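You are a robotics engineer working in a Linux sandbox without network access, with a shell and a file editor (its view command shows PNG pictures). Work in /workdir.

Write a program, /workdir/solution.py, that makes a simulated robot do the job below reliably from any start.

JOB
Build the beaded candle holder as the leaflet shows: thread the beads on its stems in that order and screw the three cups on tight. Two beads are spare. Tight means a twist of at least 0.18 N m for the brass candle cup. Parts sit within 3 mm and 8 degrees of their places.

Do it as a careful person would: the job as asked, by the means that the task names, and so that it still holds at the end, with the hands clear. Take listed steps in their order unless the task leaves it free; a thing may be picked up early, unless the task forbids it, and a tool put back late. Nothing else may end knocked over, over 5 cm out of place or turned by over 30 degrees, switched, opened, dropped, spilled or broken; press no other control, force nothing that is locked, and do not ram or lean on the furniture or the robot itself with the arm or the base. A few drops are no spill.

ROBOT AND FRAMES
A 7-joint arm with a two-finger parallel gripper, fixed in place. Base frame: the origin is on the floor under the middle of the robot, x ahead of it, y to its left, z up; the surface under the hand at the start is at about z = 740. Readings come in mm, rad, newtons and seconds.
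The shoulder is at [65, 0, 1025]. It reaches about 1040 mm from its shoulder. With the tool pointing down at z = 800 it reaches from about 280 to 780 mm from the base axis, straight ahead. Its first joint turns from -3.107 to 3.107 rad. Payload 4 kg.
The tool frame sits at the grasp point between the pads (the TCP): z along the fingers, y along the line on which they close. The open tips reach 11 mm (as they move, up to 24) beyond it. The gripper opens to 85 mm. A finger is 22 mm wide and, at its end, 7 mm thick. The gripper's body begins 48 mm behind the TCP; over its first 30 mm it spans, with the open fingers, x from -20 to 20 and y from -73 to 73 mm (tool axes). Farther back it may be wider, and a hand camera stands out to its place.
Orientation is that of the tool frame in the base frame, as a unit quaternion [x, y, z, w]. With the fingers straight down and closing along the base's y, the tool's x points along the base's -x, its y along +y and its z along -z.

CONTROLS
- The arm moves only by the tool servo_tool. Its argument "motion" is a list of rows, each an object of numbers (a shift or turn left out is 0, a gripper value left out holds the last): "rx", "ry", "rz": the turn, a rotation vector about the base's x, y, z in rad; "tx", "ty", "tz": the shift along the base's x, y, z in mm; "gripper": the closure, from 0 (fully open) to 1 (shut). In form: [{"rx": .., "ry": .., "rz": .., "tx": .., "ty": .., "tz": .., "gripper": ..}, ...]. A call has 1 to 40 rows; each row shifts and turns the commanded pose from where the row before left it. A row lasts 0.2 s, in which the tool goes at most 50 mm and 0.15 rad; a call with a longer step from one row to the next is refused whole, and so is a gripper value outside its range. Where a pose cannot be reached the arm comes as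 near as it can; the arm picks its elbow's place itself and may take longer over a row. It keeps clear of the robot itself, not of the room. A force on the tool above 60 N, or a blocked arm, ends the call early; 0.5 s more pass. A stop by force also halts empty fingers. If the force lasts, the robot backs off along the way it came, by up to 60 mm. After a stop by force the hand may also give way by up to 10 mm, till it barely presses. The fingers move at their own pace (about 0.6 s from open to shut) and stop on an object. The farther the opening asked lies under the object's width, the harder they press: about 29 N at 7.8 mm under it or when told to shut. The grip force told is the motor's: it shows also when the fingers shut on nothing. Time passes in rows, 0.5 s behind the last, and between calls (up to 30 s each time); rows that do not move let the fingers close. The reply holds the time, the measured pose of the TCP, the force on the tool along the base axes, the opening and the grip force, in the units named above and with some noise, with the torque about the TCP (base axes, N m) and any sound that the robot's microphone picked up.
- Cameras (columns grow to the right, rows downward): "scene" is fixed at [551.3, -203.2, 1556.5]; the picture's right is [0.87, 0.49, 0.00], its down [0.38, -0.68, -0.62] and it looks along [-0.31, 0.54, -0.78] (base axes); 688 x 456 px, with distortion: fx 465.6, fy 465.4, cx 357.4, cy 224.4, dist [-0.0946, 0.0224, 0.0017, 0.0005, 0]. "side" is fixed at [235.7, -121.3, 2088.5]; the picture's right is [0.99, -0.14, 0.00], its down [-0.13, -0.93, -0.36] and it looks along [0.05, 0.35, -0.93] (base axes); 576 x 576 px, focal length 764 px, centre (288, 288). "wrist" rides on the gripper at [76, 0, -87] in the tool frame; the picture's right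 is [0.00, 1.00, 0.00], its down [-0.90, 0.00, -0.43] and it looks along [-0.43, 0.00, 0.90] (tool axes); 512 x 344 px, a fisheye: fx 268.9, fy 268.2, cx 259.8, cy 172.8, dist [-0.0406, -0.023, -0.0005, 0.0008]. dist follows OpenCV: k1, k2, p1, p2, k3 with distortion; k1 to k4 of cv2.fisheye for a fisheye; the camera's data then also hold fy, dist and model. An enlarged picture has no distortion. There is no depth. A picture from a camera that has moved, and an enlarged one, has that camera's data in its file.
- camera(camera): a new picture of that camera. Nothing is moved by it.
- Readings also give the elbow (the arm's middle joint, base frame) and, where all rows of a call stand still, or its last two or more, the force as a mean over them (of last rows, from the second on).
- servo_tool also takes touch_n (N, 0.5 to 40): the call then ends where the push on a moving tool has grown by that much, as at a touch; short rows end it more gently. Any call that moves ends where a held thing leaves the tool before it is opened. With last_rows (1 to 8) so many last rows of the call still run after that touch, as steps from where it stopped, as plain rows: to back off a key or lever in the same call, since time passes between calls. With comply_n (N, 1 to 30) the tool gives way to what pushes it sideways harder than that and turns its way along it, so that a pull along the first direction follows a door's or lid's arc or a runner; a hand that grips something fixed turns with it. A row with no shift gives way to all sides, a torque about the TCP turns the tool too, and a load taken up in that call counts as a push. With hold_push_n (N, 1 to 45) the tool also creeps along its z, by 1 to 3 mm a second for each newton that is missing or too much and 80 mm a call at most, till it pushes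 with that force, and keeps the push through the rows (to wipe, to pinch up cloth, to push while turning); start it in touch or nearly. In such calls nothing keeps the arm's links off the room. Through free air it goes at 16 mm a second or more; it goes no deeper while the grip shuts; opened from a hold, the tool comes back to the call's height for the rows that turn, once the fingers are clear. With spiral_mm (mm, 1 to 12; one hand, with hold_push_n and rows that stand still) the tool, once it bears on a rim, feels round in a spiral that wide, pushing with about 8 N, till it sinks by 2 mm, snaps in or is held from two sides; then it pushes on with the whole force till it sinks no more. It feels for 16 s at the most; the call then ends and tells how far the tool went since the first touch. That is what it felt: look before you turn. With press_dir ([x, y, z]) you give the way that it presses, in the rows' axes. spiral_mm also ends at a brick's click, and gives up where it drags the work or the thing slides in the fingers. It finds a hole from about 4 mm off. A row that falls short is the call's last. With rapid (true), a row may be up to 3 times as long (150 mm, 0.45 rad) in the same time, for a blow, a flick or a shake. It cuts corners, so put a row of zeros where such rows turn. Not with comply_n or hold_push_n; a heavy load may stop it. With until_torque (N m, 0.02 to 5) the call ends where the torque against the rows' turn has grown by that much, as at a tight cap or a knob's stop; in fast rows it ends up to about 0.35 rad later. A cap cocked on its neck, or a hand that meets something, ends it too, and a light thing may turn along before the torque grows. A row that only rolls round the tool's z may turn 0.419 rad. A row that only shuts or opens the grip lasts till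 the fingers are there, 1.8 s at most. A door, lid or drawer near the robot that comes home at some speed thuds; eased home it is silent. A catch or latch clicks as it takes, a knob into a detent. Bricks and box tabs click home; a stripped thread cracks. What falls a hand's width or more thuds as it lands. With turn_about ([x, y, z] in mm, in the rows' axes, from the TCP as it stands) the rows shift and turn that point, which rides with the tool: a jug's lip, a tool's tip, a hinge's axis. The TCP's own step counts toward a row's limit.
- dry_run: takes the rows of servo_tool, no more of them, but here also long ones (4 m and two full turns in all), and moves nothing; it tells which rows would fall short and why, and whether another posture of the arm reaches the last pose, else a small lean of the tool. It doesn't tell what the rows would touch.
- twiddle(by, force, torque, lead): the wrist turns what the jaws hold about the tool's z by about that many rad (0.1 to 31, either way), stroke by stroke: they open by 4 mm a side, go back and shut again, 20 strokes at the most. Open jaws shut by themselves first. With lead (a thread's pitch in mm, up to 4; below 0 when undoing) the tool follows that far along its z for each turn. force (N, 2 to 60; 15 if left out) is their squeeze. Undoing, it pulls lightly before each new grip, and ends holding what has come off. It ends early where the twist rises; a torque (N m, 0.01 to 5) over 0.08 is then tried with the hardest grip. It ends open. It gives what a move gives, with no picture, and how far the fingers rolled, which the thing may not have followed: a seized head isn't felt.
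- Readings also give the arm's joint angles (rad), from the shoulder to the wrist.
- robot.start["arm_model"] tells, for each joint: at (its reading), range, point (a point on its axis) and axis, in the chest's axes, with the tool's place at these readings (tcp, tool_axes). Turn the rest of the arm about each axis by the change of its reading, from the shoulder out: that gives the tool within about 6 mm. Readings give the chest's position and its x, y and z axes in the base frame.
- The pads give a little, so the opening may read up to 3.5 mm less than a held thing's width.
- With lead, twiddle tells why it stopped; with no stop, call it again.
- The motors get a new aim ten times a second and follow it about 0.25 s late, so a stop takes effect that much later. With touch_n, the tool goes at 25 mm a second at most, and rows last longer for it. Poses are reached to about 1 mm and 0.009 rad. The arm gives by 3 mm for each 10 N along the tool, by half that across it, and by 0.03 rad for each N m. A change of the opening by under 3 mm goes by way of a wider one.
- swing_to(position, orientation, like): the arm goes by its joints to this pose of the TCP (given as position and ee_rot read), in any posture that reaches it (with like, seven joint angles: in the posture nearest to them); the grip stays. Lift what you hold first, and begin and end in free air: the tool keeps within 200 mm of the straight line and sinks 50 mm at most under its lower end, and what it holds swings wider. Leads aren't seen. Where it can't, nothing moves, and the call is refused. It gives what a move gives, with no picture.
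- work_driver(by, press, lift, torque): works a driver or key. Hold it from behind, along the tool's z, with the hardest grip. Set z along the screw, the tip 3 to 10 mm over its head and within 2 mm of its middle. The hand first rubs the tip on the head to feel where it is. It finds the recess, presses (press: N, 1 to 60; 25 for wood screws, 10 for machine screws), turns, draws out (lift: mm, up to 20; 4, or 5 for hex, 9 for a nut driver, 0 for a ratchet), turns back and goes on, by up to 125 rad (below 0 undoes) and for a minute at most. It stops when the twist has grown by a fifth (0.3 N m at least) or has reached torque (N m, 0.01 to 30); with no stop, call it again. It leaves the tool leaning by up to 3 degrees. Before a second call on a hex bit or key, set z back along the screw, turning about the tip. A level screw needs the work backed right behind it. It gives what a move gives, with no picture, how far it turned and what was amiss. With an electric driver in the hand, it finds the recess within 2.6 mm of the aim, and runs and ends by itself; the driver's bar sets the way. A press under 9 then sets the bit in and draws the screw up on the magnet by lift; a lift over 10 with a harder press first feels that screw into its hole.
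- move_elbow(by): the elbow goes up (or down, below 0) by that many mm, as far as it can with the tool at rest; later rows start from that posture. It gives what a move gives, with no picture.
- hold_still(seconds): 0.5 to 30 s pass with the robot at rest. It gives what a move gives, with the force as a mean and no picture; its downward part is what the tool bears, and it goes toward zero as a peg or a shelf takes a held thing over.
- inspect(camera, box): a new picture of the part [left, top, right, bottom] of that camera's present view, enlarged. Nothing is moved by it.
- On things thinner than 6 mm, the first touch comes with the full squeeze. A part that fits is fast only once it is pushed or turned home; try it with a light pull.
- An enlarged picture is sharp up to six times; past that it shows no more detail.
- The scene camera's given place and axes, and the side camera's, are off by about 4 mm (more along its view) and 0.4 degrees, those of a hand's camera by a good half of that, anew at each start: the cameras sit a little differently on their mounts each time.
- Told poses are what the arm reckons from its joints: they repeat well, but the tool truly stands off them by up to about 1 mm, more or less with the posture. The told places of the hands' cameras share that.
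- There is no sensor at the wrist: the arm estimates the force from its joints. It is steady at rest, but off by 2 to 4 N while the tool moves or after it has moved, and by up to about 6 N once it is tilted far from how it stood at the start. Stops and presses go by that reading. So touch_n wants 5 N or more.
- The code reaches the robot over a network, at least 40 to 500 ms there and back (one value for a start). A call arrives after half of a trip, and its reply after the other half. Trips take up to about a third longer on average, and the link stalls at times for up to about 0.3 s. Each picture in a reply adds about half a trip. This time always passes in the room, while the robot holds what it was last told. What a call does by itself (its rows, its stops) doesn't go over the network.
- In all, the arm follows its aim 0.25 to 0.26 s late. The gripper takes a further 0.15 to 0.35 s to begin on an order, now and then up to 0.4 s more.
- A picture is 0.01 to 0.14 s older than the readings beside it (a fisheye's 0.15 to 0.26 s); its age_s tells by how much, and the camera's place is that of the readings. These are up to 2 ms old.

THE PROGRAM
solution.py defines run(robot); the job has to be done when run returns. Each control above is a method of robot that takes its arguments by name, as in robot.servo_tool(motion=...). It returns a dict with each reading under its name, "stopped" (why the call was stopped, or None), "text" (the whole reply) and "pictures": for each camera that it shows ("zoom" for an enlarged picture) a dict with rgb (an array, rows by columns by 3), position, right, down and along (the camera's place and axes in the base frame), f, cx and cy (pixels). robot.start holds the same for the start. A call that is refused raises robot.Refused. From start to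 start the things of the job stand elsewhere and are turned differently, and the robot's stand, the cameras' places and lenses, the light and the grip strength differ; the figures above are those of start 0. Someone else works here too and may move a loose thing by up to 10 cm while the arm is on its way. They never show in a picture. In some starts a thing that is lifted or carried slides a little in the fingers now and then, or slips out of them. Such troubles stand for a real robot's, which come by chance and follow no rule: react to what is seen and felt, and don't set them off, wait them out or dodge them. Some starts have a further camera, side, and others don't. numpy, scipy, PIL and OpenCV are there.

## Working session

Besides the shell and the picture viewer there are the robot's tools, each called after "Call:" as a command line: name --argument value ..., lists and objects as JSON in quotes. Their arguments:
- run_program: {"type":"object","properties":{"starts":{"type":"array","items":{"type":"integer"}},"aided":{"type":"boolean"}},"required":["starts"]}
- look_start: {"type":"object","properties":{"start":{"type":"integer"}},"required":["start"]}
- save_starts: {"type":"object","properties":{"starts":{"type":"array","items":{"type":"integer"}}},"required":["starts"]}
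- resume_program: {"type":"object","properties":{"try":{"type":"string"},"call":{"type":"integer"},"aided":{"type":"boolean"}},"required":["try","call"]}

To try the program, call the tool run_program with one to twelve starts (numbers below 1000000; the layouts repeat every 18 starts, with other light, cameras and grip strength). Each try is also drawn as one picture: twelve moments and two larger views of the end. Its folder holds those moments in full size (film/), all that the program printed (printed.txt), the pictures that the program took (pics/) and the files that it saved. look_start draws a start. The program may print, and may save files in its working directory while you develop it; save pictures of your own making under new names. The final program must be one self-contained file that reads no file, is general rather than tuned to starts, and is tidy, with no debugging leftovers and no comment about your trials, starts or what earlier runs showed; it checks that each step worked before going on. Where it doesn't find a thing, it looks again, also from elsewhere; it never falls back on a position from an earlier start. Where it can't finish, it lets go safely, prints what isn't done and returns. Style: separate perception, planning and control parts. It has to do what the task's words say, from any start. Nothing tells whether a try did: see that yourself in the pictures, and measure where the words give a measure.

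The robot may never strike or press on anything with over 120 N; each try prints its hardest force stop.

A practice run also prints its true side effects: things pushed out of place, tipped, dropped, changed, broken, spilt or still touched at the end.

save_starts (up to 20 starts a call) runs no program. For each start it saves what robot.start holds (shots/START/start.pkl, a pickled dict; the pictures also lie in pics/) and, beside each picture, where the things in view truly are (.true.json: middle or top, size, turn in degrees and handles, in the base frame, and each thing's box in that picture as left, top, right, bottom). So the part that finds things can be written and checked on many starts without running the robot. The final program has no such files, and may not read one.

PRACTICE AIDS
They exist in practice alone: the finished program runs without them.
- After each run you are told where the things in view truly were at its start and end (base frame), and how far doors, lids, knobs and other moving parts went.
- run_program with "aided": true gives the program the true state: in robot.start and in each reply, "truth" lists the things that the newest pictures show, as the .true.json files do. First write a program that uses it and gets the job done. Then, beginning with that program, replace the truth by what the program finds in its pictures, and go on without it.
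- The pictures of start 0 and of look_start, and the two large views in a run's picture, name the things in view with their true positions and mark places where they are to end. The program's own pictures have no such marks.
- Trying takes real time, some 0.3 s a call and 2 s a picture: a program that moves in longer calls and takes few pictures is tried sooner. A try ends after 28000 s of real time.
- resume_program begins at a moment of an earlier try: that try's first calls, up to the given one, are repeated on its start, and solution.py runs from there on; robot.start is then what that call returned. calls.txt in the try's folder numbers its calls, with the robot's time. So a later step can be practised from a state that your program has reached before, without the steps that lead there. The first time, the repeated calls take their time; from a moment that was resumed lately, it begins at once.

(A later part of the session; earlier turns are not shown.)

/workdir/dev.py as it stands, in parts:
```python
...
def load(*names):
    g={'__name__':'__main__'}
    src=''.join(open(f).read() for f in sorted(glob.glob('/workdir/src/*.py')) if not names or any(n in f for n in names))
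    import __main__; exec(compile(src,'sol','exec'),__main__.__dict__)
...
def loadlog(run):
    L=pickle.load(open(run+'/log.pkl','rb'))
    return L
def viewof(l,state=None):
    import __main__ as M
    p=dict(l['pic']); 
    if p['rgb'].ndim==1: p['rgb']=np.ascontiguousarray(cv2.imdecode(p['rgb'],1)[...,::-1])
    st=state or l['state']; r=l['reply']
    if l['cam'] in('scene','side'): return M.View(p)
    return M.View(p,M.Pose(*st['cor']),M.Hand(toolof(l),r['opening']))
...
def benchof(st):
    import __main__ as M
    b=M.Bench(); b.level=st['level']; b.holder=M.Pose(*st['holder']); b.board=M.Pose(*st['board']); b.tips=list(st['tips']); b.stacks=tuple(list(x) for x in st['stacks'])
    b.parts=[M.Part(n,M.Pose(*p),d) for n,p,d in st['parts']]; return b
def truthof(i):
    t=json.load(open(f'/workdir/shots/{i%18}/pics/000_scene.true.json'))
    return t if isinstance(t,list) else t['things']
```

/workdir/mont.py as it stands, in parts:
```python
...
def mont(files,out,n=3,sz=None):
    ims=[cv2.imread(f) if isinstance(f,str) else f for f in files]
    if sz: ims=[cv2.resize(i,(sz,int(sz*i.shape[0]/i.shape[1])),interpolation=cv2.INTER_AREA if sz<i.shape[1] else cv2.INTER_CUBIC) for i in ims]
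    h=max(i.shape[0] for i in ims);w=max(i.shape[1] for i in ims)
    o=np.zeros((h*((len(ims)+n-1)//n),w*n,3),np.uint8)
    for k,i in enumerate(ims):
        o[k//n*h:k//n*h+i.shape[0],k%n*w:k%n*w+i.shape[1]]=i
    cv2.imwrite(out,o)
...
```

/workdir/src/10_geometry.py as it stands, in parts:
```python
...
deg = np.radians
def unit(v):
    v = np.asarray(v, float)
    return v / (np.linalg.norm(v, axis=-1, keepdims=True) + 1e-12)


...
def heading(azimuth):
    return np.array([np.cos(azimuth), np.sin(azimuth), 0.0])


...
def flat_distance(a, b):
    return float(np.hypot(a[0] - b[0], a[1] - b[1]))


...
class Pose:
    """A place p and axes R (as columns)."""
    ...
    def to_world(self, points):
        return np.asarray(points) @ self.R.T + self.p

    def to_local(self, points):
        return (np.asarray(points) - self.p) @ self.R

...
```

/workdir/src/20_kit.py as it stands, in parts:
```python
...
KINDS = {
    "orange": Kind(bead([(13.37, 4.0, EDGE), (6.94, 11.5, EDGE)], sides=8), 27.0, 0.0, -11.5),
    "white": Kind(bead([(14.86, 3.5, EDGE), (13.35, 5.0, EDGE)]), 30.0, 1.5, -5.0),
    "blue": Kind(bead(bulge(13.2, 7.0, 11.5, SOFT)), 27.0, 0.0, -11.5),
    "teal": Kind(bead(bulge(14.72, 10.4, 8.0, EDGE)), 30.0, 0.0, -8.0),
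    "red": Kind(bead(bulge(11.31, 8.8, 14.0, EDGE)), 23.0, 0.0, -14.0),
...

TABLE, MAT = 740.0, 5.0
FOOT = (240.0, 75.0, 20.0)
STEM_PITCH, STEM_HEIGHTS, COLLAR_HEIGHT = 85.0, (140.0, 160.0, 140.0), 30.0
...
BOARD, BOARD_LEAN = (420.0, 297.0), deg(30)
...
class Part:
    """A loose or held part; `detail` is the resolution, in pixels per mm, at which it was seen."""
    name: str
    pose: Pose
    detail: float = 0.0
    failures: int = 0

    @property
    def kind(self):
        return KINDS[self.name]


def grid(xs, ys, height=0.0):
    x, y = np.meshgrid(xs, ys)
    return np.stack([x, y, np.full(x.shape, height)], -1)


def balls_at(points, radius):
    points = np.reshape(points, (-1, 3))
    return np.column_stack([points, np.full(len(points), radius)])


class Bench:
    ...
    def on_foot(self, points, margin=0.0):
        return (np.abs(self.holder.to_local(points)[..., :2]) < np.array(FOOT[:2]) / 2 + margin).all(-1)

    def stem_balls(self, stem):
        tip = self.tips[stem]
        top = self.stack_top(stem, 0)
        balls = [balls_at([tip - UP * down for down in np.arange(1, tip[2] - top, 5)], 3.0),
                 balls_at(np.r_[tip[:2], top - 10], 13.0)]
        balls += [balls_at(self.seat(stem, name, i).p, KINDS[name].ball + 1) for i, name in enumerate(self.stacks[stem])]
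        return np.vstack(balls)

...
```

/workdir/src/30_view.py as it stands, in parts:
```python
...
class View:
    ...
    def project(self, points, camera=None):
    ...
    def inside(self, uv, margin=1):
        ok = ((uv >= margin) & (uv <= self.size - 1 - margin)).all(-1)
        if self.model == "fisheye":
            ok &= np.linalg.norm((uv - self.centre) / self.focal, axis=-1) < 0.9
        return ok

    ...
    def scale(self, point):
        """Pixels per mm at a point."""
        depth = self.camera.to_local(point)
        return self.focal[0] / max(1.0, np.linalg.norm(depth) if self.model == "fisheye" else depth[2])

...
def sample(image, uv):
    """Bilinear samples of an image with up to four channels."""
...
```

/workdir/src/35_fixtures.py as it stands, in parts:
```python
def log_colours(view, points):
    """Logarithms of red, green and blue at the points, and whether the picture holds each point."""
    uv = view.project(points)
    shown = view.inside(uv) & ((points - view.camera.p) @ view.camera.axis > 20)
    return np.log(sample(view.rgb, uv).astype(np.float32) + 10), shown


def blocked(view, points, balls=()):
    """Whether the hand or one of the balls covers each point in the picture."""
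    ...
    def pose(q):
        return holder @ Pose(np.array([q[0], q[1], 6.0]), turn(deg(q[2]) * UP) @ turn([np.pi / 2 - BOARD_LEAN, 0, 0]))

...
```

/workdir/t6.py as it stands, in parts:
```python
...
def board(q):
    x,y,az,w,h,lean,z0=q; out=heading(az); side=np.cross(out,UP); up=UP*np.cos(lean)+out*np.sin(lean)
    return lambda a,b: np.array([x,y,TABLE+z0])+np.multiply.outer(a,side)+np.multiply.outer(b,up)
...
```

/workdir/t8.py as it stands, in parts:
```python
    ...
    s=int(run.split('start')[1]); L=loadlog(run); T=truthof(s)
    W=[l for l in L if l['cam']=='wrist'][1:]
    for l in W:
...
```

View /workdir/v/a.png

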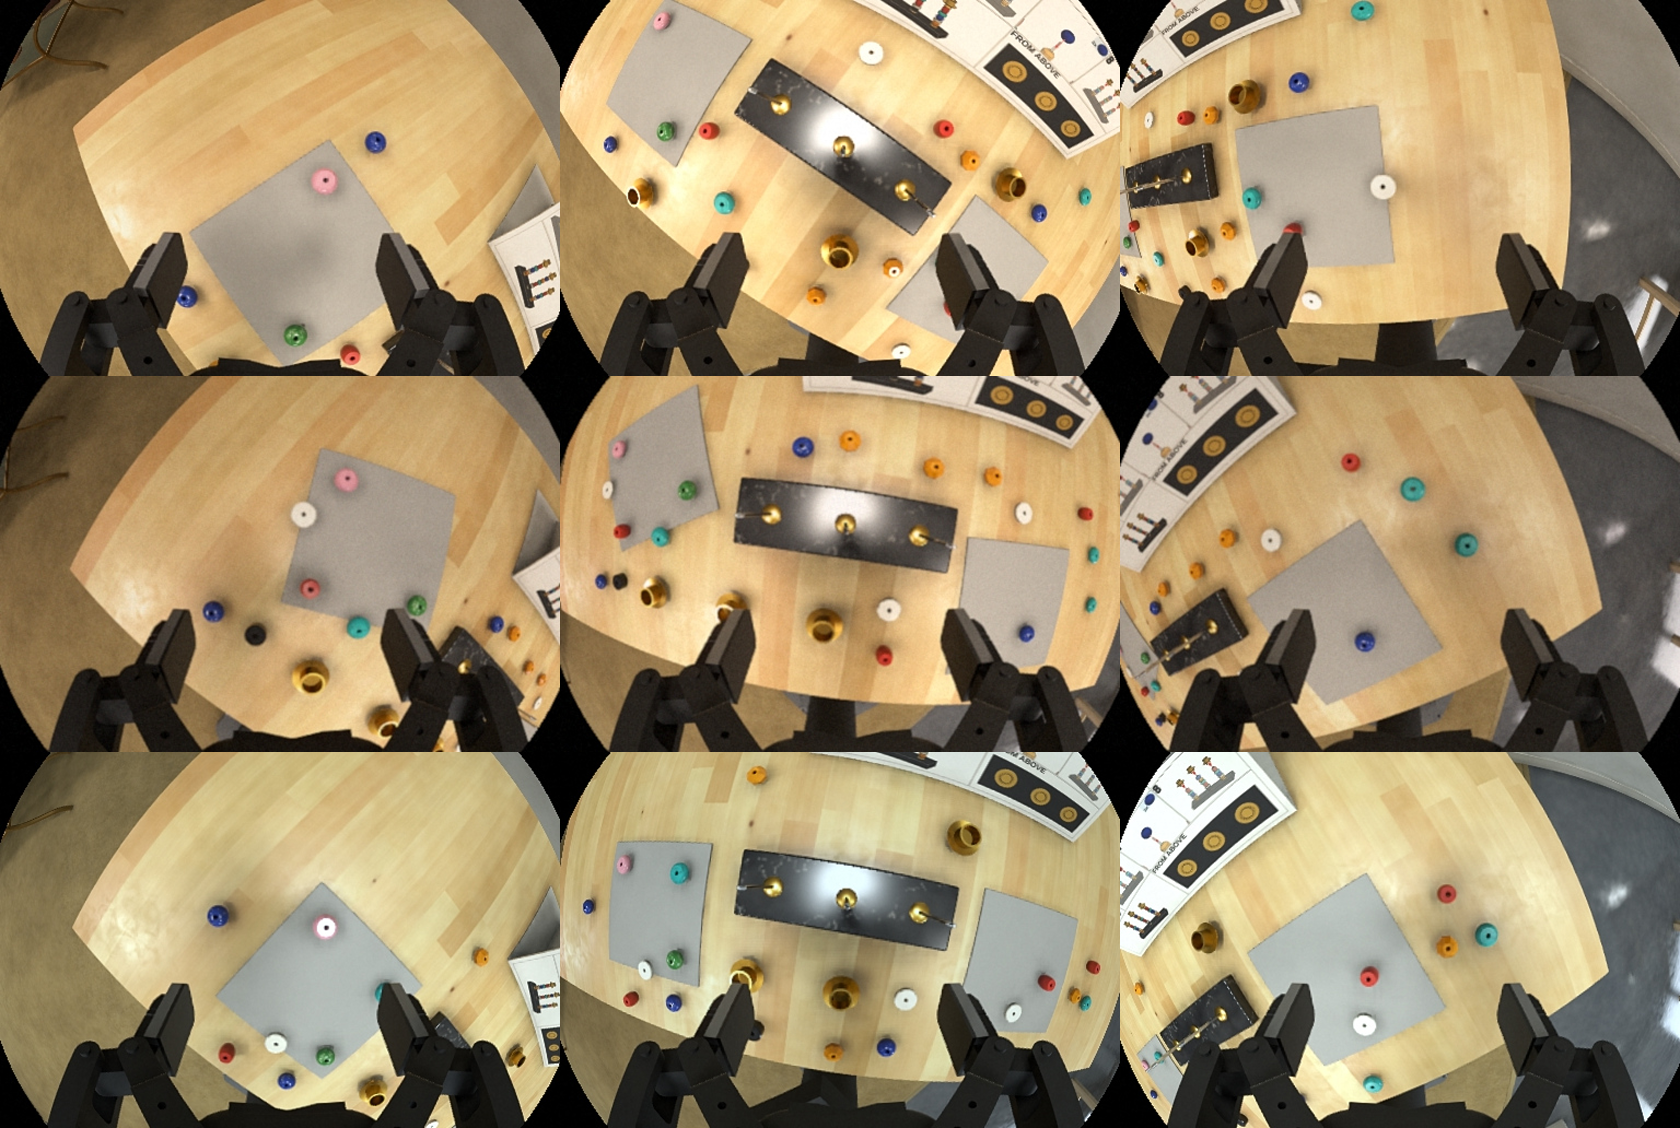

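```bash
cd /workdir && sed -i "s/W=\[l for l in L if l\['cam'\]=='wrist'\]\[1:\]/W=[l for l in L if l['cam']=='wrist' and l['state']['holder']]/" t8.py && python3 t8.py; cat runs/021_start35/calls.txt | head -8
```

```text
ref 85 [[5.02, 5.12, 5.2, 5.26, 5.35], [0.1, 0.16, 0.17, 0.19, 0.21], [0.32, 0.36, 0.37, 0.38, 0.4]]
bg 85 [[-0.32, -0.08, -0.02, 0.03, 0.11], [-0.13, -0.09, -0.01, 0.01, 0.06], [-0.29, -0.16, -0.02, 0.02, 0.07]]
teal 113 [[-0.82, -0.51, -0.4, -0.32, -0.18], [-1.23, -1.1, -1.03, -0.93, -0.65], [-0.32, -0.3, -0.29, -0.28, -0.25]]
black 30 [[-1.68, -1.44, -1.35, -1.23, 0.22], [-0.17, -0.14, -0.11, -0.08, 0.01], [-0.36, -0.32, -0.3, -0.26, -0.09]]
white 105 [[-0.09, 0.18, 0.23, 0.27, 0.33], [-0.17, -0.14, -0.13, -0.12, -0.1], [-0.35, -0.29, -0.27, -0.26, -0.24]]
blue 91 [[-1.16, -0.9, -0.75, -0.59, -0.3], [-0.41, -0.34, -0.29, -0.25, -0.17], [-1.07, -0.99, -0.92, -0.83, -0.67]]
orange 126 [[-0.91, -0.65, -0.54, -0.44, -0.27], [0.19, 0.26, 0.29, 0.31, 0.36], [0.37, 0.74, 0.89, 1.03, 1.29]]
red 102 [[-1.27, -0.98, -0.79, -0.61, -0.27], [0.27, 0.67, 0.8, 0.88, 0.99], [-0.26, -0.17, -0.08, 0.04, 0.14]]
1 0.1 s camera
2 8.2 s swing_to
3 9.3 s servo_tool
4 9.4 s camera
5 11.9 s servo_tool
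6 12.0 s camera
7 15.4 s servo_tool
8 15.6 s inspect
```

View /workdir/v/a.png

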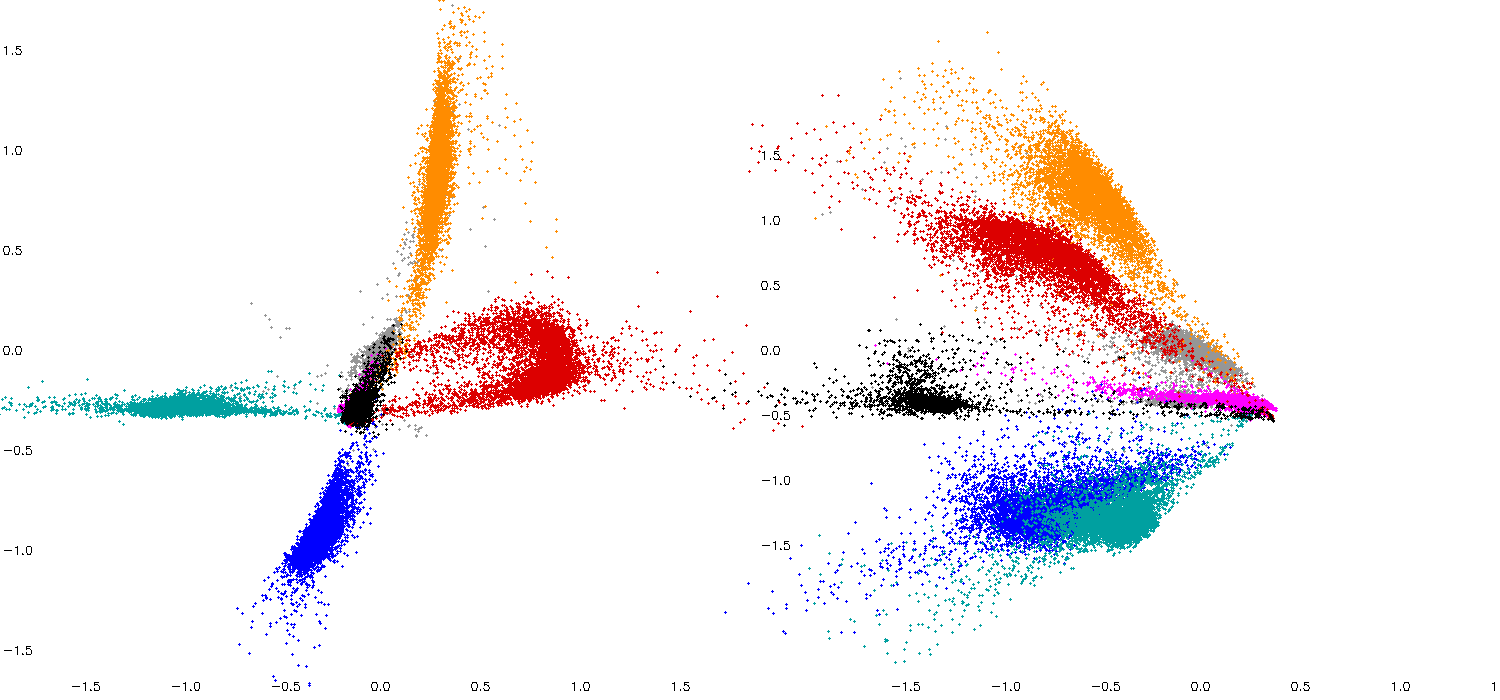

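```bash
cd /workdir && cat > t9.py <<'E'
from dev import *; load(); from mont import mont
runs=sorted(glob.glob('runs/02[01]_*')); ims=[]
for run in runs:
    s=int(run.split('start')[1]); L=loadlog(run); T=truthof(s); b=benchof(L[-1]['state']); v=viewof(L[0])
    g=b.holder.to_world(grid(np.arange(-700,801,4.),np.arange(450,-401,-4.),5))
    im=np.ascontiguousarray(sample(v.rgb,v.project(g))[...,::-1]); im[~v.inside(v.project(g))]=0
    P=b.holder.to_local(np.array([t['centre'] for t in T])); B=b.board.to_local(np.array([t['centre'] for t in T])); m=np.abs(B[:,0])<230
    print(s,P.min(0)[:2],P.max(0)[:2],'board gap',(B[m,2]/np.cos(BOARD_LEAN)).min().round(), 'max r',np.hypot(*P.T[:2]).max().round())
    ims.append(im)
mont(ims,'v/a.png',4)
E
python3 t9.py
```

```text
18 [-362.86 -213.54] [459.41  95.68] board gap 68.0 max r 464.0
19 [-459.06 -203.21] [432.98 161.93] board gap 59.0 max r 468.0
20 [-440.82 -191.65] [432.13 138.06] board gap 81.0 max r 457.0
21 [-340.04 -208.75] [371.67 179.25] board gap 50.0 max r 406.0
22 [-401.55 -158.76] [455.3   99.16] board gap 66.0 max r 459.0
23 [-409.08 -215.27] [446.88 156.04] board gap 65.0 max r 448.0
24 [-466.01 -204.77] [423.98 149.28] board gap 63.0 max r 478.0
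25 [-441.83 -202.12] [425.01 116.3 ] board gap 89.0 max r 456.0
26 [-463.23 -201.22] [458.59 190.4 ] board gap 86.0 max r 475.0
27 [-385.41 -210.27] [461.   103.68] board gap 74.0 max r 462.0
28 [-389.82 -214.96] [435.46 127.67] board gap 58.0 max r 443.0
29 [-343.64 -220.74] [441.66 216.24] board gap 39.0 max r 444.0
30 [-276.14 -234.51] [462.9  136.17] board gap 59.0 max r 484.0
31 [-461.95 -223.  ] [415.18 130.49] board gap 50.0 max r 462.0
32 [-364.65 -205.13] [425.23 170.57] board gap 51.0 max r 452.0
33 [-438.39 -211.78] [467.58 198.98] board gap 289.0 max r 472.0
34 [-446.9  -207.58] [463.91 140.17] board gap 238.0 max r 472.0
35 [-476.93 -205.31] [475.35 118.91] board gap 70.0 max r 480.0
```

View /workdir/v/a.png

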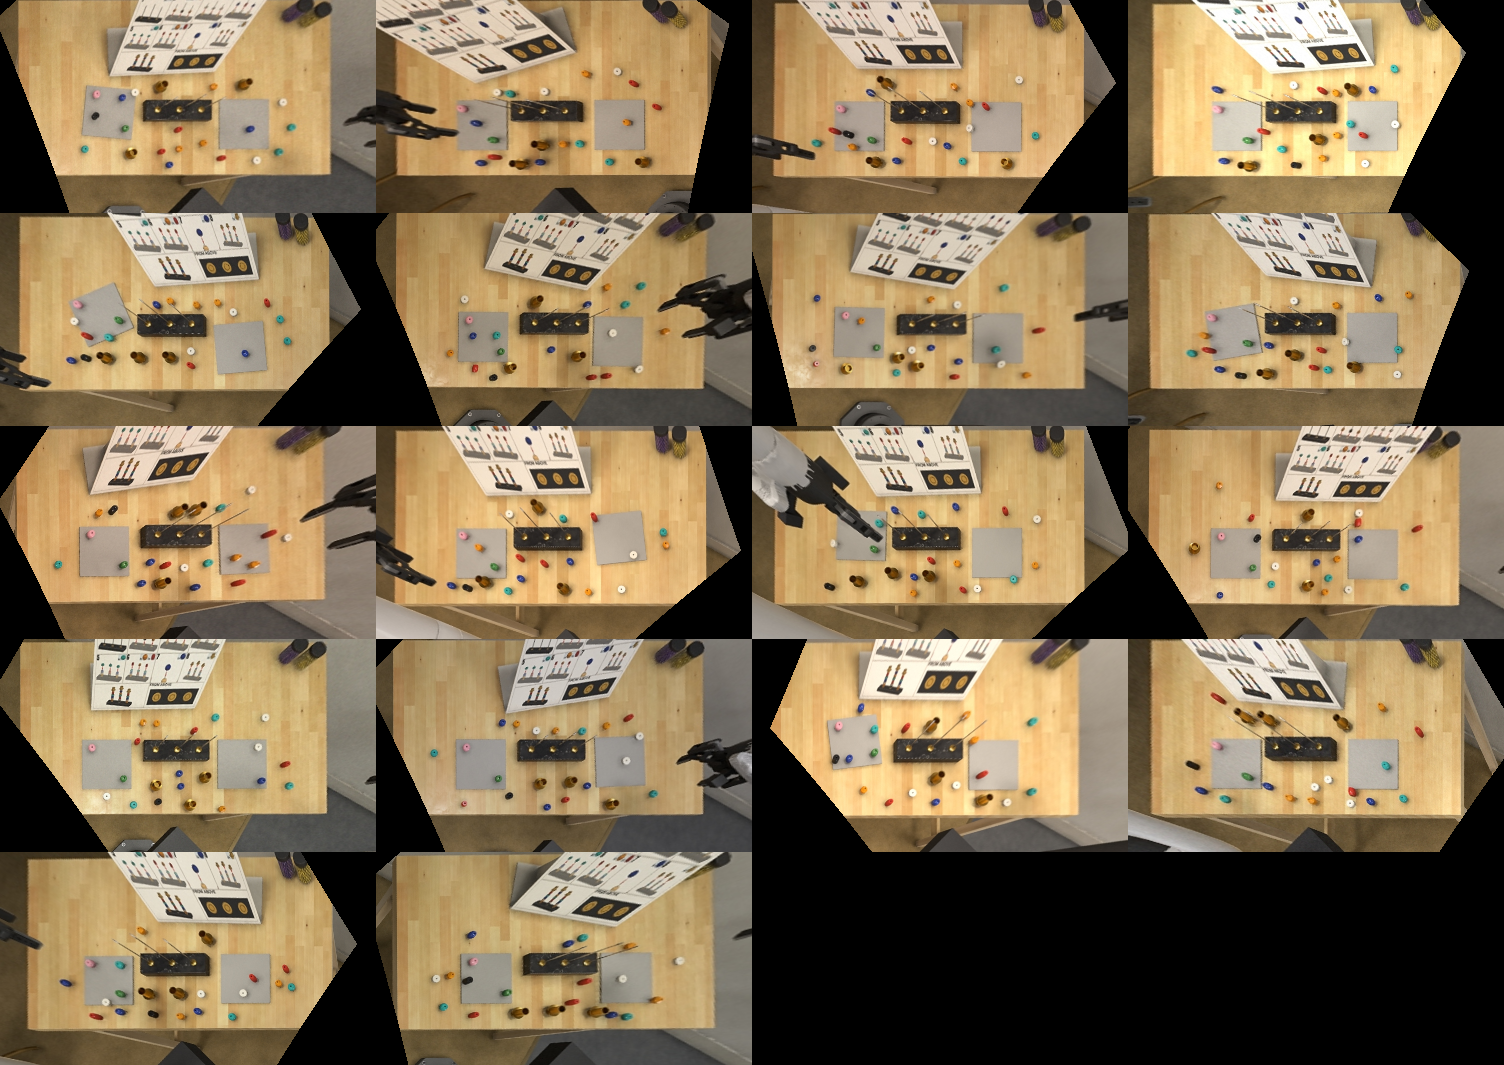

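```bash
cd /workdir && cat > src/40_parts.py <<'E'


def ramp(x, low, high):
    return np.clip((x - low) / (high - low), 0, 1)


def tints(colours, grey):
    """For logarithmic colours: the brightness, the saturation, and how well each fits each coloured kind of part."""
    chroma = -np.diff(colours, axis=-1) - grey
    hue, saturation = np.degrees(np.arctan2(chroma[..., 1], chroma[..., 0])), np.linalg.norm(chroma, axis=-1)
    fits = {name: ramp(np.abs((hue - middle + 180) % 360 - 180), half + 5, half - 5) * ramp(saturation, low, low + 0.15)
            for name, (middle, half, low) in HUES.items()}
    return colours.mean(-1), saturation, fits


class TopView:
    """A wide picture redrawn as seen from straight above, at the height of the loose parts' middles."""
    STEP, HEIGHT, STEEPEST = 2.0, 12.0, deg(56)

    def __init__(self, view, bench, held=None):
        self.view, self.bench = view, bench
        eye = view.camera.p
        span = min(460.0, (eye[2] - bench.level) * np.tan(self.STEEPEST))
        offsets = np.arange(-span, span, self.STEP)
        self.cells = grid(eye[0] + offsets, eye[1] + offsets, bench.level + self.HEIGHT)
        colours, shown = log_colours(view, self.cells)
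        balls = np.vstack([bench.stem_balls(stem) + [0, 0, 0, 1.5] for stem in range(3)])
        if held:
            balls = np.vstack([balls, balls_at(view.hand.pose.to_world(held.pose.p), held.kind.ball + 6)])
        self.valid = (shown & ~blocked(view, self.cells, balls) & ~bench.behind_board(eye, self.cells)
                      & (unit(eye - self.cells)[..., 2] > np.cos(self.STEEPEST)) & bench.in_work_area(self.cells))
        self.on_foot = bench.on_foot(eye + (self.cells - eye) * (eye[2] - bench.level - FOOT[2]) / (eye[2] - self.cells[0, 0, 2]), 3)
        self.on_foot |= bench.on_foot(self.cells, 8)
        chroma = -np.diff(colours, axis=-1)
        woody = self.valid & ~self.on_foot & (np.linalg.norm(chroma - WOOD, axis=-1) < 0.16)
        self.grey = (np.median(chroma[woody], axis=0) if woody.sum() > 500 else WOOD) - WOOD + GREY
        light, saturation, self.fits = tints(colours, self.grey)
        self.wood = woody & (np.linalg.norm(chroma - self.grey - WOOD + GREY, axis=-1) < 0.14)
        filler = np.median(colours[woody], axis=0) if woody.any() else colours.mean((0, 1))
        colours = np.where((self.valid & ~self.on_foot)[..., None], colours, filler).astype(np.float32)
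        probe = self.disc(24).astype(np.uint8)
        raised = np.minimum(*(cv2.morphologyEx(cv2.GaussianBlur(layer, (0, 0), 0.7), cv2.MORPH_TOPHAT, probe)
                              for layer in (colours[..., 2], colours.mean(-1))))
        self.fits["white"] = ramp(raised, 0.06, 0.14) * ramp(saturation, 0.2, 0.12)
        self.fits["black"] = ramp(filler.mean() - colours.mean(-1), 0.6, 0.9) * ramp(saturation, 0.4, 0.25)
        self.fits["pink"] *= ramp(light - filler.mean(), -0.5, -0.3)

    def disc(self, outer, inner=-1.0):
        reach = int(outer / self.STEP)
        radius = np.hypot(*np.mgrid[-reach:reach + 1, -reach:reach + 1]) * self.STEP
        return ((radius <= outer) & (radius > inner)).astype(np.float32)

    def mean(self, layer, kernel):
        """The mean of a layer over the valid cells under a kernel, and the share of them that is valid."""
        total, share = (cv2.filter2D(image.astype(np.float32), -1, kernel / kernel.sum(), borderType=cv2.BORDER_CONSTANT)
                        for image in (layer * self.valid, self.valid))
        return total / np.maximum(share, 1e-3), share

    def at(self, layer, point):
        """The value of a layer where the picture shows a point."""
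        eye = self.view.camera.p
        flat = eye + (point - eye) * (eye[2] - self.cells[0, 0, 2]) / max(eye[2] - point[2], 1.0)
        column, row = np.round((flat - self.cells[0, 0])[:2] / self.STEP).astype(int)
        return layer[row, column] if 0 <= min(row, column) and max(row, column) < len(layer) else 0

    def shows(self, part):
        """Whether a part at that place would be in plain sight."""
        rim = [part.pose.p + heading(angle) * (part.kind.shape.radius + 4) for angle in np.arange(8) * np.pi / 4]
        return all(self.at(self.valid, point) for point in [part.pose.p, *rim])

    def parts(self):
        """The loose parts that the picture shows."""
        eye, peaks = self.view.camera.p, []
        for name, kind in KINDS.items():
            layer, radius = self.fits["orange" if name == "cup" else name], kind.shape.radius
            inner, share = self.mean(layer, self.disc(radius, 0 if name == "cup" else 3))
            outer, around = self.mean(layer, self.disc(radius + 13, radius + 5))
            score = (inner - 1.2 * outer) * (share > 0.75) * (around > 0.4)
            tops = (score > 0.4) & (score == cv2.dilate(score, self.disc(10).astype(np.uint8)))
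            peaks += [(float(score[row, column]), name, row, column) for row, column in zip(*np.nonzero(tops))
                      if share[row, column] > 0.93]
        found = []
        for score, name, row, column in sorted(peaks, reverse=True):
            shape, cell = KINDS[name].shape, self.cells[row, column]
            if all(flat_distance(cell, other) > 0.7 * (shape.radius + part.kind.shape.radius) for other, part in found):
                height = self.bench.level + (FOOT[2] if self.bench.on_foot(cell) else 1.5) + shape.height / 2
                place = eye + (cell - eye) * (eye[2] - height) / (eye[2] - cell[2])
                found.append((cell, Part(name, Pose(place), self.view.scale(place) * unit(eye - place)[2], votes={name: score})))
        return [part for _, part in found]
E
python3 - <<'E'
p='/workdir/src/20_kit.py'; s=open(p).read()
s=s.replace('''TABLE, MAT = 740.0, 5.0
''','''# Colours as logarithms of red over green and of green over blue. Hues are angles about grey in that plane:
# the middle and half width in degrees, then the least saturation. The brass cups have the orange beads' hue.
GREY, WOOD = np.array([0.04, 0.08]), np.array([0.17, 0.37])
HUES = {"red": (20, 22, 0.4), "orange": (70, 16, 0.47), "green": (138, 22, 0.25), "teal": (183, 20, 0.25),
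        "blue": (256, 25, 0.2), "pink": (-18, 20, 0.15)}

TABLE, MAT = 740.0, 5.0
WORK_AREA = (610.0, 290.0)
''')
s=s.replace('''    failures: int = 0
''','''    votes: dict = field(default_factory=dict)
    failures: int = 0
''')
s=s.replace('''    def stem_balls(self''','''    def in_work_area(self, points):
        return (np.abs(self.holder.to_local(points)[..., :2]) < WORK_AREA).all(-1)

    def behind_board(self, eye, points):
        """Whether each point lies behind the leaflet's board, or is hidden by it from the eye."""
        start, ends = self.board.to_local(eye), self.board.to_local(points) - [0, 0, 6]
        crossing = start + (ends - start) * (start[2] / (start[2] - ends[..., 2:] + 1e-9))
        hidden = (np.abs(crossing[..., 0]) < BOARD[0] / 2 + 8) & (crossing[..., 1] < BOARD[1] + 8)
        return (ends[..., 2] < 0) & (hidden | (np.abs(ends[..., 0]) < BOARD[0] / 2 + 8))

    def stem_balls(self''')
open(p,'w').write(s)
E
cat > t10.py <<'E'
from dev import *; load(); from mont import mont; from collections import Counter
runs=sorted(glob.glob('runs/02[01]_*')); ims=[]; sc={}; bad=[]
def crop(v,P,txt):
    u=v.project(P).astype(int); im=cv2.copyMakeBorder(np.ascontiguousarray(v.rgb[...,::-1]),30,30,30,30,0)[u[1]:u[1]+60,u[0]:u[0]+60]
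    im=cv2.resize(im,(150,150),interpolation=cv2.INTER_CUBIC); cv2.putText(im,txt,(2,12),0,.4,(0,0,0),3); cv2.putText(im,txt,(2,12),0,.4,(255,255,255),1); return im
t0=time.time(); n=0; errs=[]
for run in runs:
    s=int(run.split('start')[1]); L=loadlog(run); T=truthof(s); extra=[]
    for k,l in enumerate([l for l in L if l['cam']=='wrist' and l['state']['holder']]):
        v=viewof(l); b=benchof(l['state']); tv=TopView(v,b); F=tv.parts(); n+=1
        for t in T:
            name=t['name'].split()[0]; P=np.array(t['centre'],float)
            m=[f for f in F if flat_distance(f.pose.p,P)<15]
            if m:
                F.remove(m[0]); errs.append(flat_distance(m[0].pose.p,P))
                if m[0].name!=name: ims.append(crop(v,P,f'{s}.{k} {name}>{m[0].name}'))
                else: sc.setdefault(name,[]).append(m[0].votes[name])
            elif tv.shows(Part(name,Pose(P))): ims.append(crop(v,P,f'{s}.{k} miss {name}'))
        for f in F:
            sc.setdefault(f.name+'?',[]).append(f.votes[f.name])
            if f.name not in('cup','green','pink'): ims.append(crop(v,f.pose.p,f'{s}.{k} x {f.name} {f.votes[f.name]:.2f}'))
            elif not any(e.name==f.name and flat_distance(e.pose.p,f.pose.p)<15 for e in extra): extra.append(f)
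    print(s,dict(Counter(e.name for e in extra)),end='; ')
print('\n',(time.time()-t0)/n,'s each; err',np.percentile(errs,[50,90,99,100]))
for k,v in sc.items(): print(k,len(v),np.percentile(v,[0,5,50,100]))
mont(ims,'v/a.png',10)
E
python3 t10.py
```

```text
18 {'pink': 1, 'cup': 4, 'green': 1}; 19 {'pink': 1, 'green': 1, 'cup': 1}; 20 {'cup': 2, 'pink': 1, 'green': 1}; 21 {'pink': 1, 'green': 1, 'cup': 3}; 22 {'pink': 1, 'cup': 3, 'green': 1}; 23 {'cup': 4, 'pink': 1, 'green': 1}; 24 {'green': 1, 'cup': 2, 'pink': 1}; 25 {'pink': 1, 'green': 1, 'cup': 2}; 26 {'pink': 1, 'green': 1, 'cup': 2}; 27 {}; 28 {'pink': 1, 'cup': 2, 'green': 1}; 29 {'cup': 5, 'green': 1, 'pink': 1}; 30 {'green': 1, 'pink': 1, 'cup': 2}; 31 {'pink': 1, 'green': 1, 'cup': 2}; 32 {'pink': 1, 'green': 1, 'cup': 2}; 33 {'cup': 4, 'green': 1, 'pink': 1}; 34 {'green': 1, 'cup': 3, 'pink': 1}; 35 {'green': 1, 'pink': 1, 'cup': 3}; 
 0.38123584635117475 s each; err [ 2.33  5.02  9.49 13.7 ]
teal 114 [0.73 0.76 0.83 0.98]
pink? 42 [0.44 0.72 0.88 0.91]
white 109 [0.66 0.85 0.94 1.  ]
black 27 [0.77 0.79 0.85 0.99]
blue 95 [0.74 0.79 0.87 0.98]
orange 132 [0.52 0.81 0.97 1.  ]
cup? 85 [0.6  0.73 0.89 0.98]
green? 44 [0.83 0.86 0.93 0.96]
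orange? 27 [0.41 0.49 0.65 0.81]
red 106 [0.46 0.73 0.96 1.  ]
white? 76 [0.4  0.42 0.54 0.88]
red? 3 [0.73 0.73 0.74 0.77]
```

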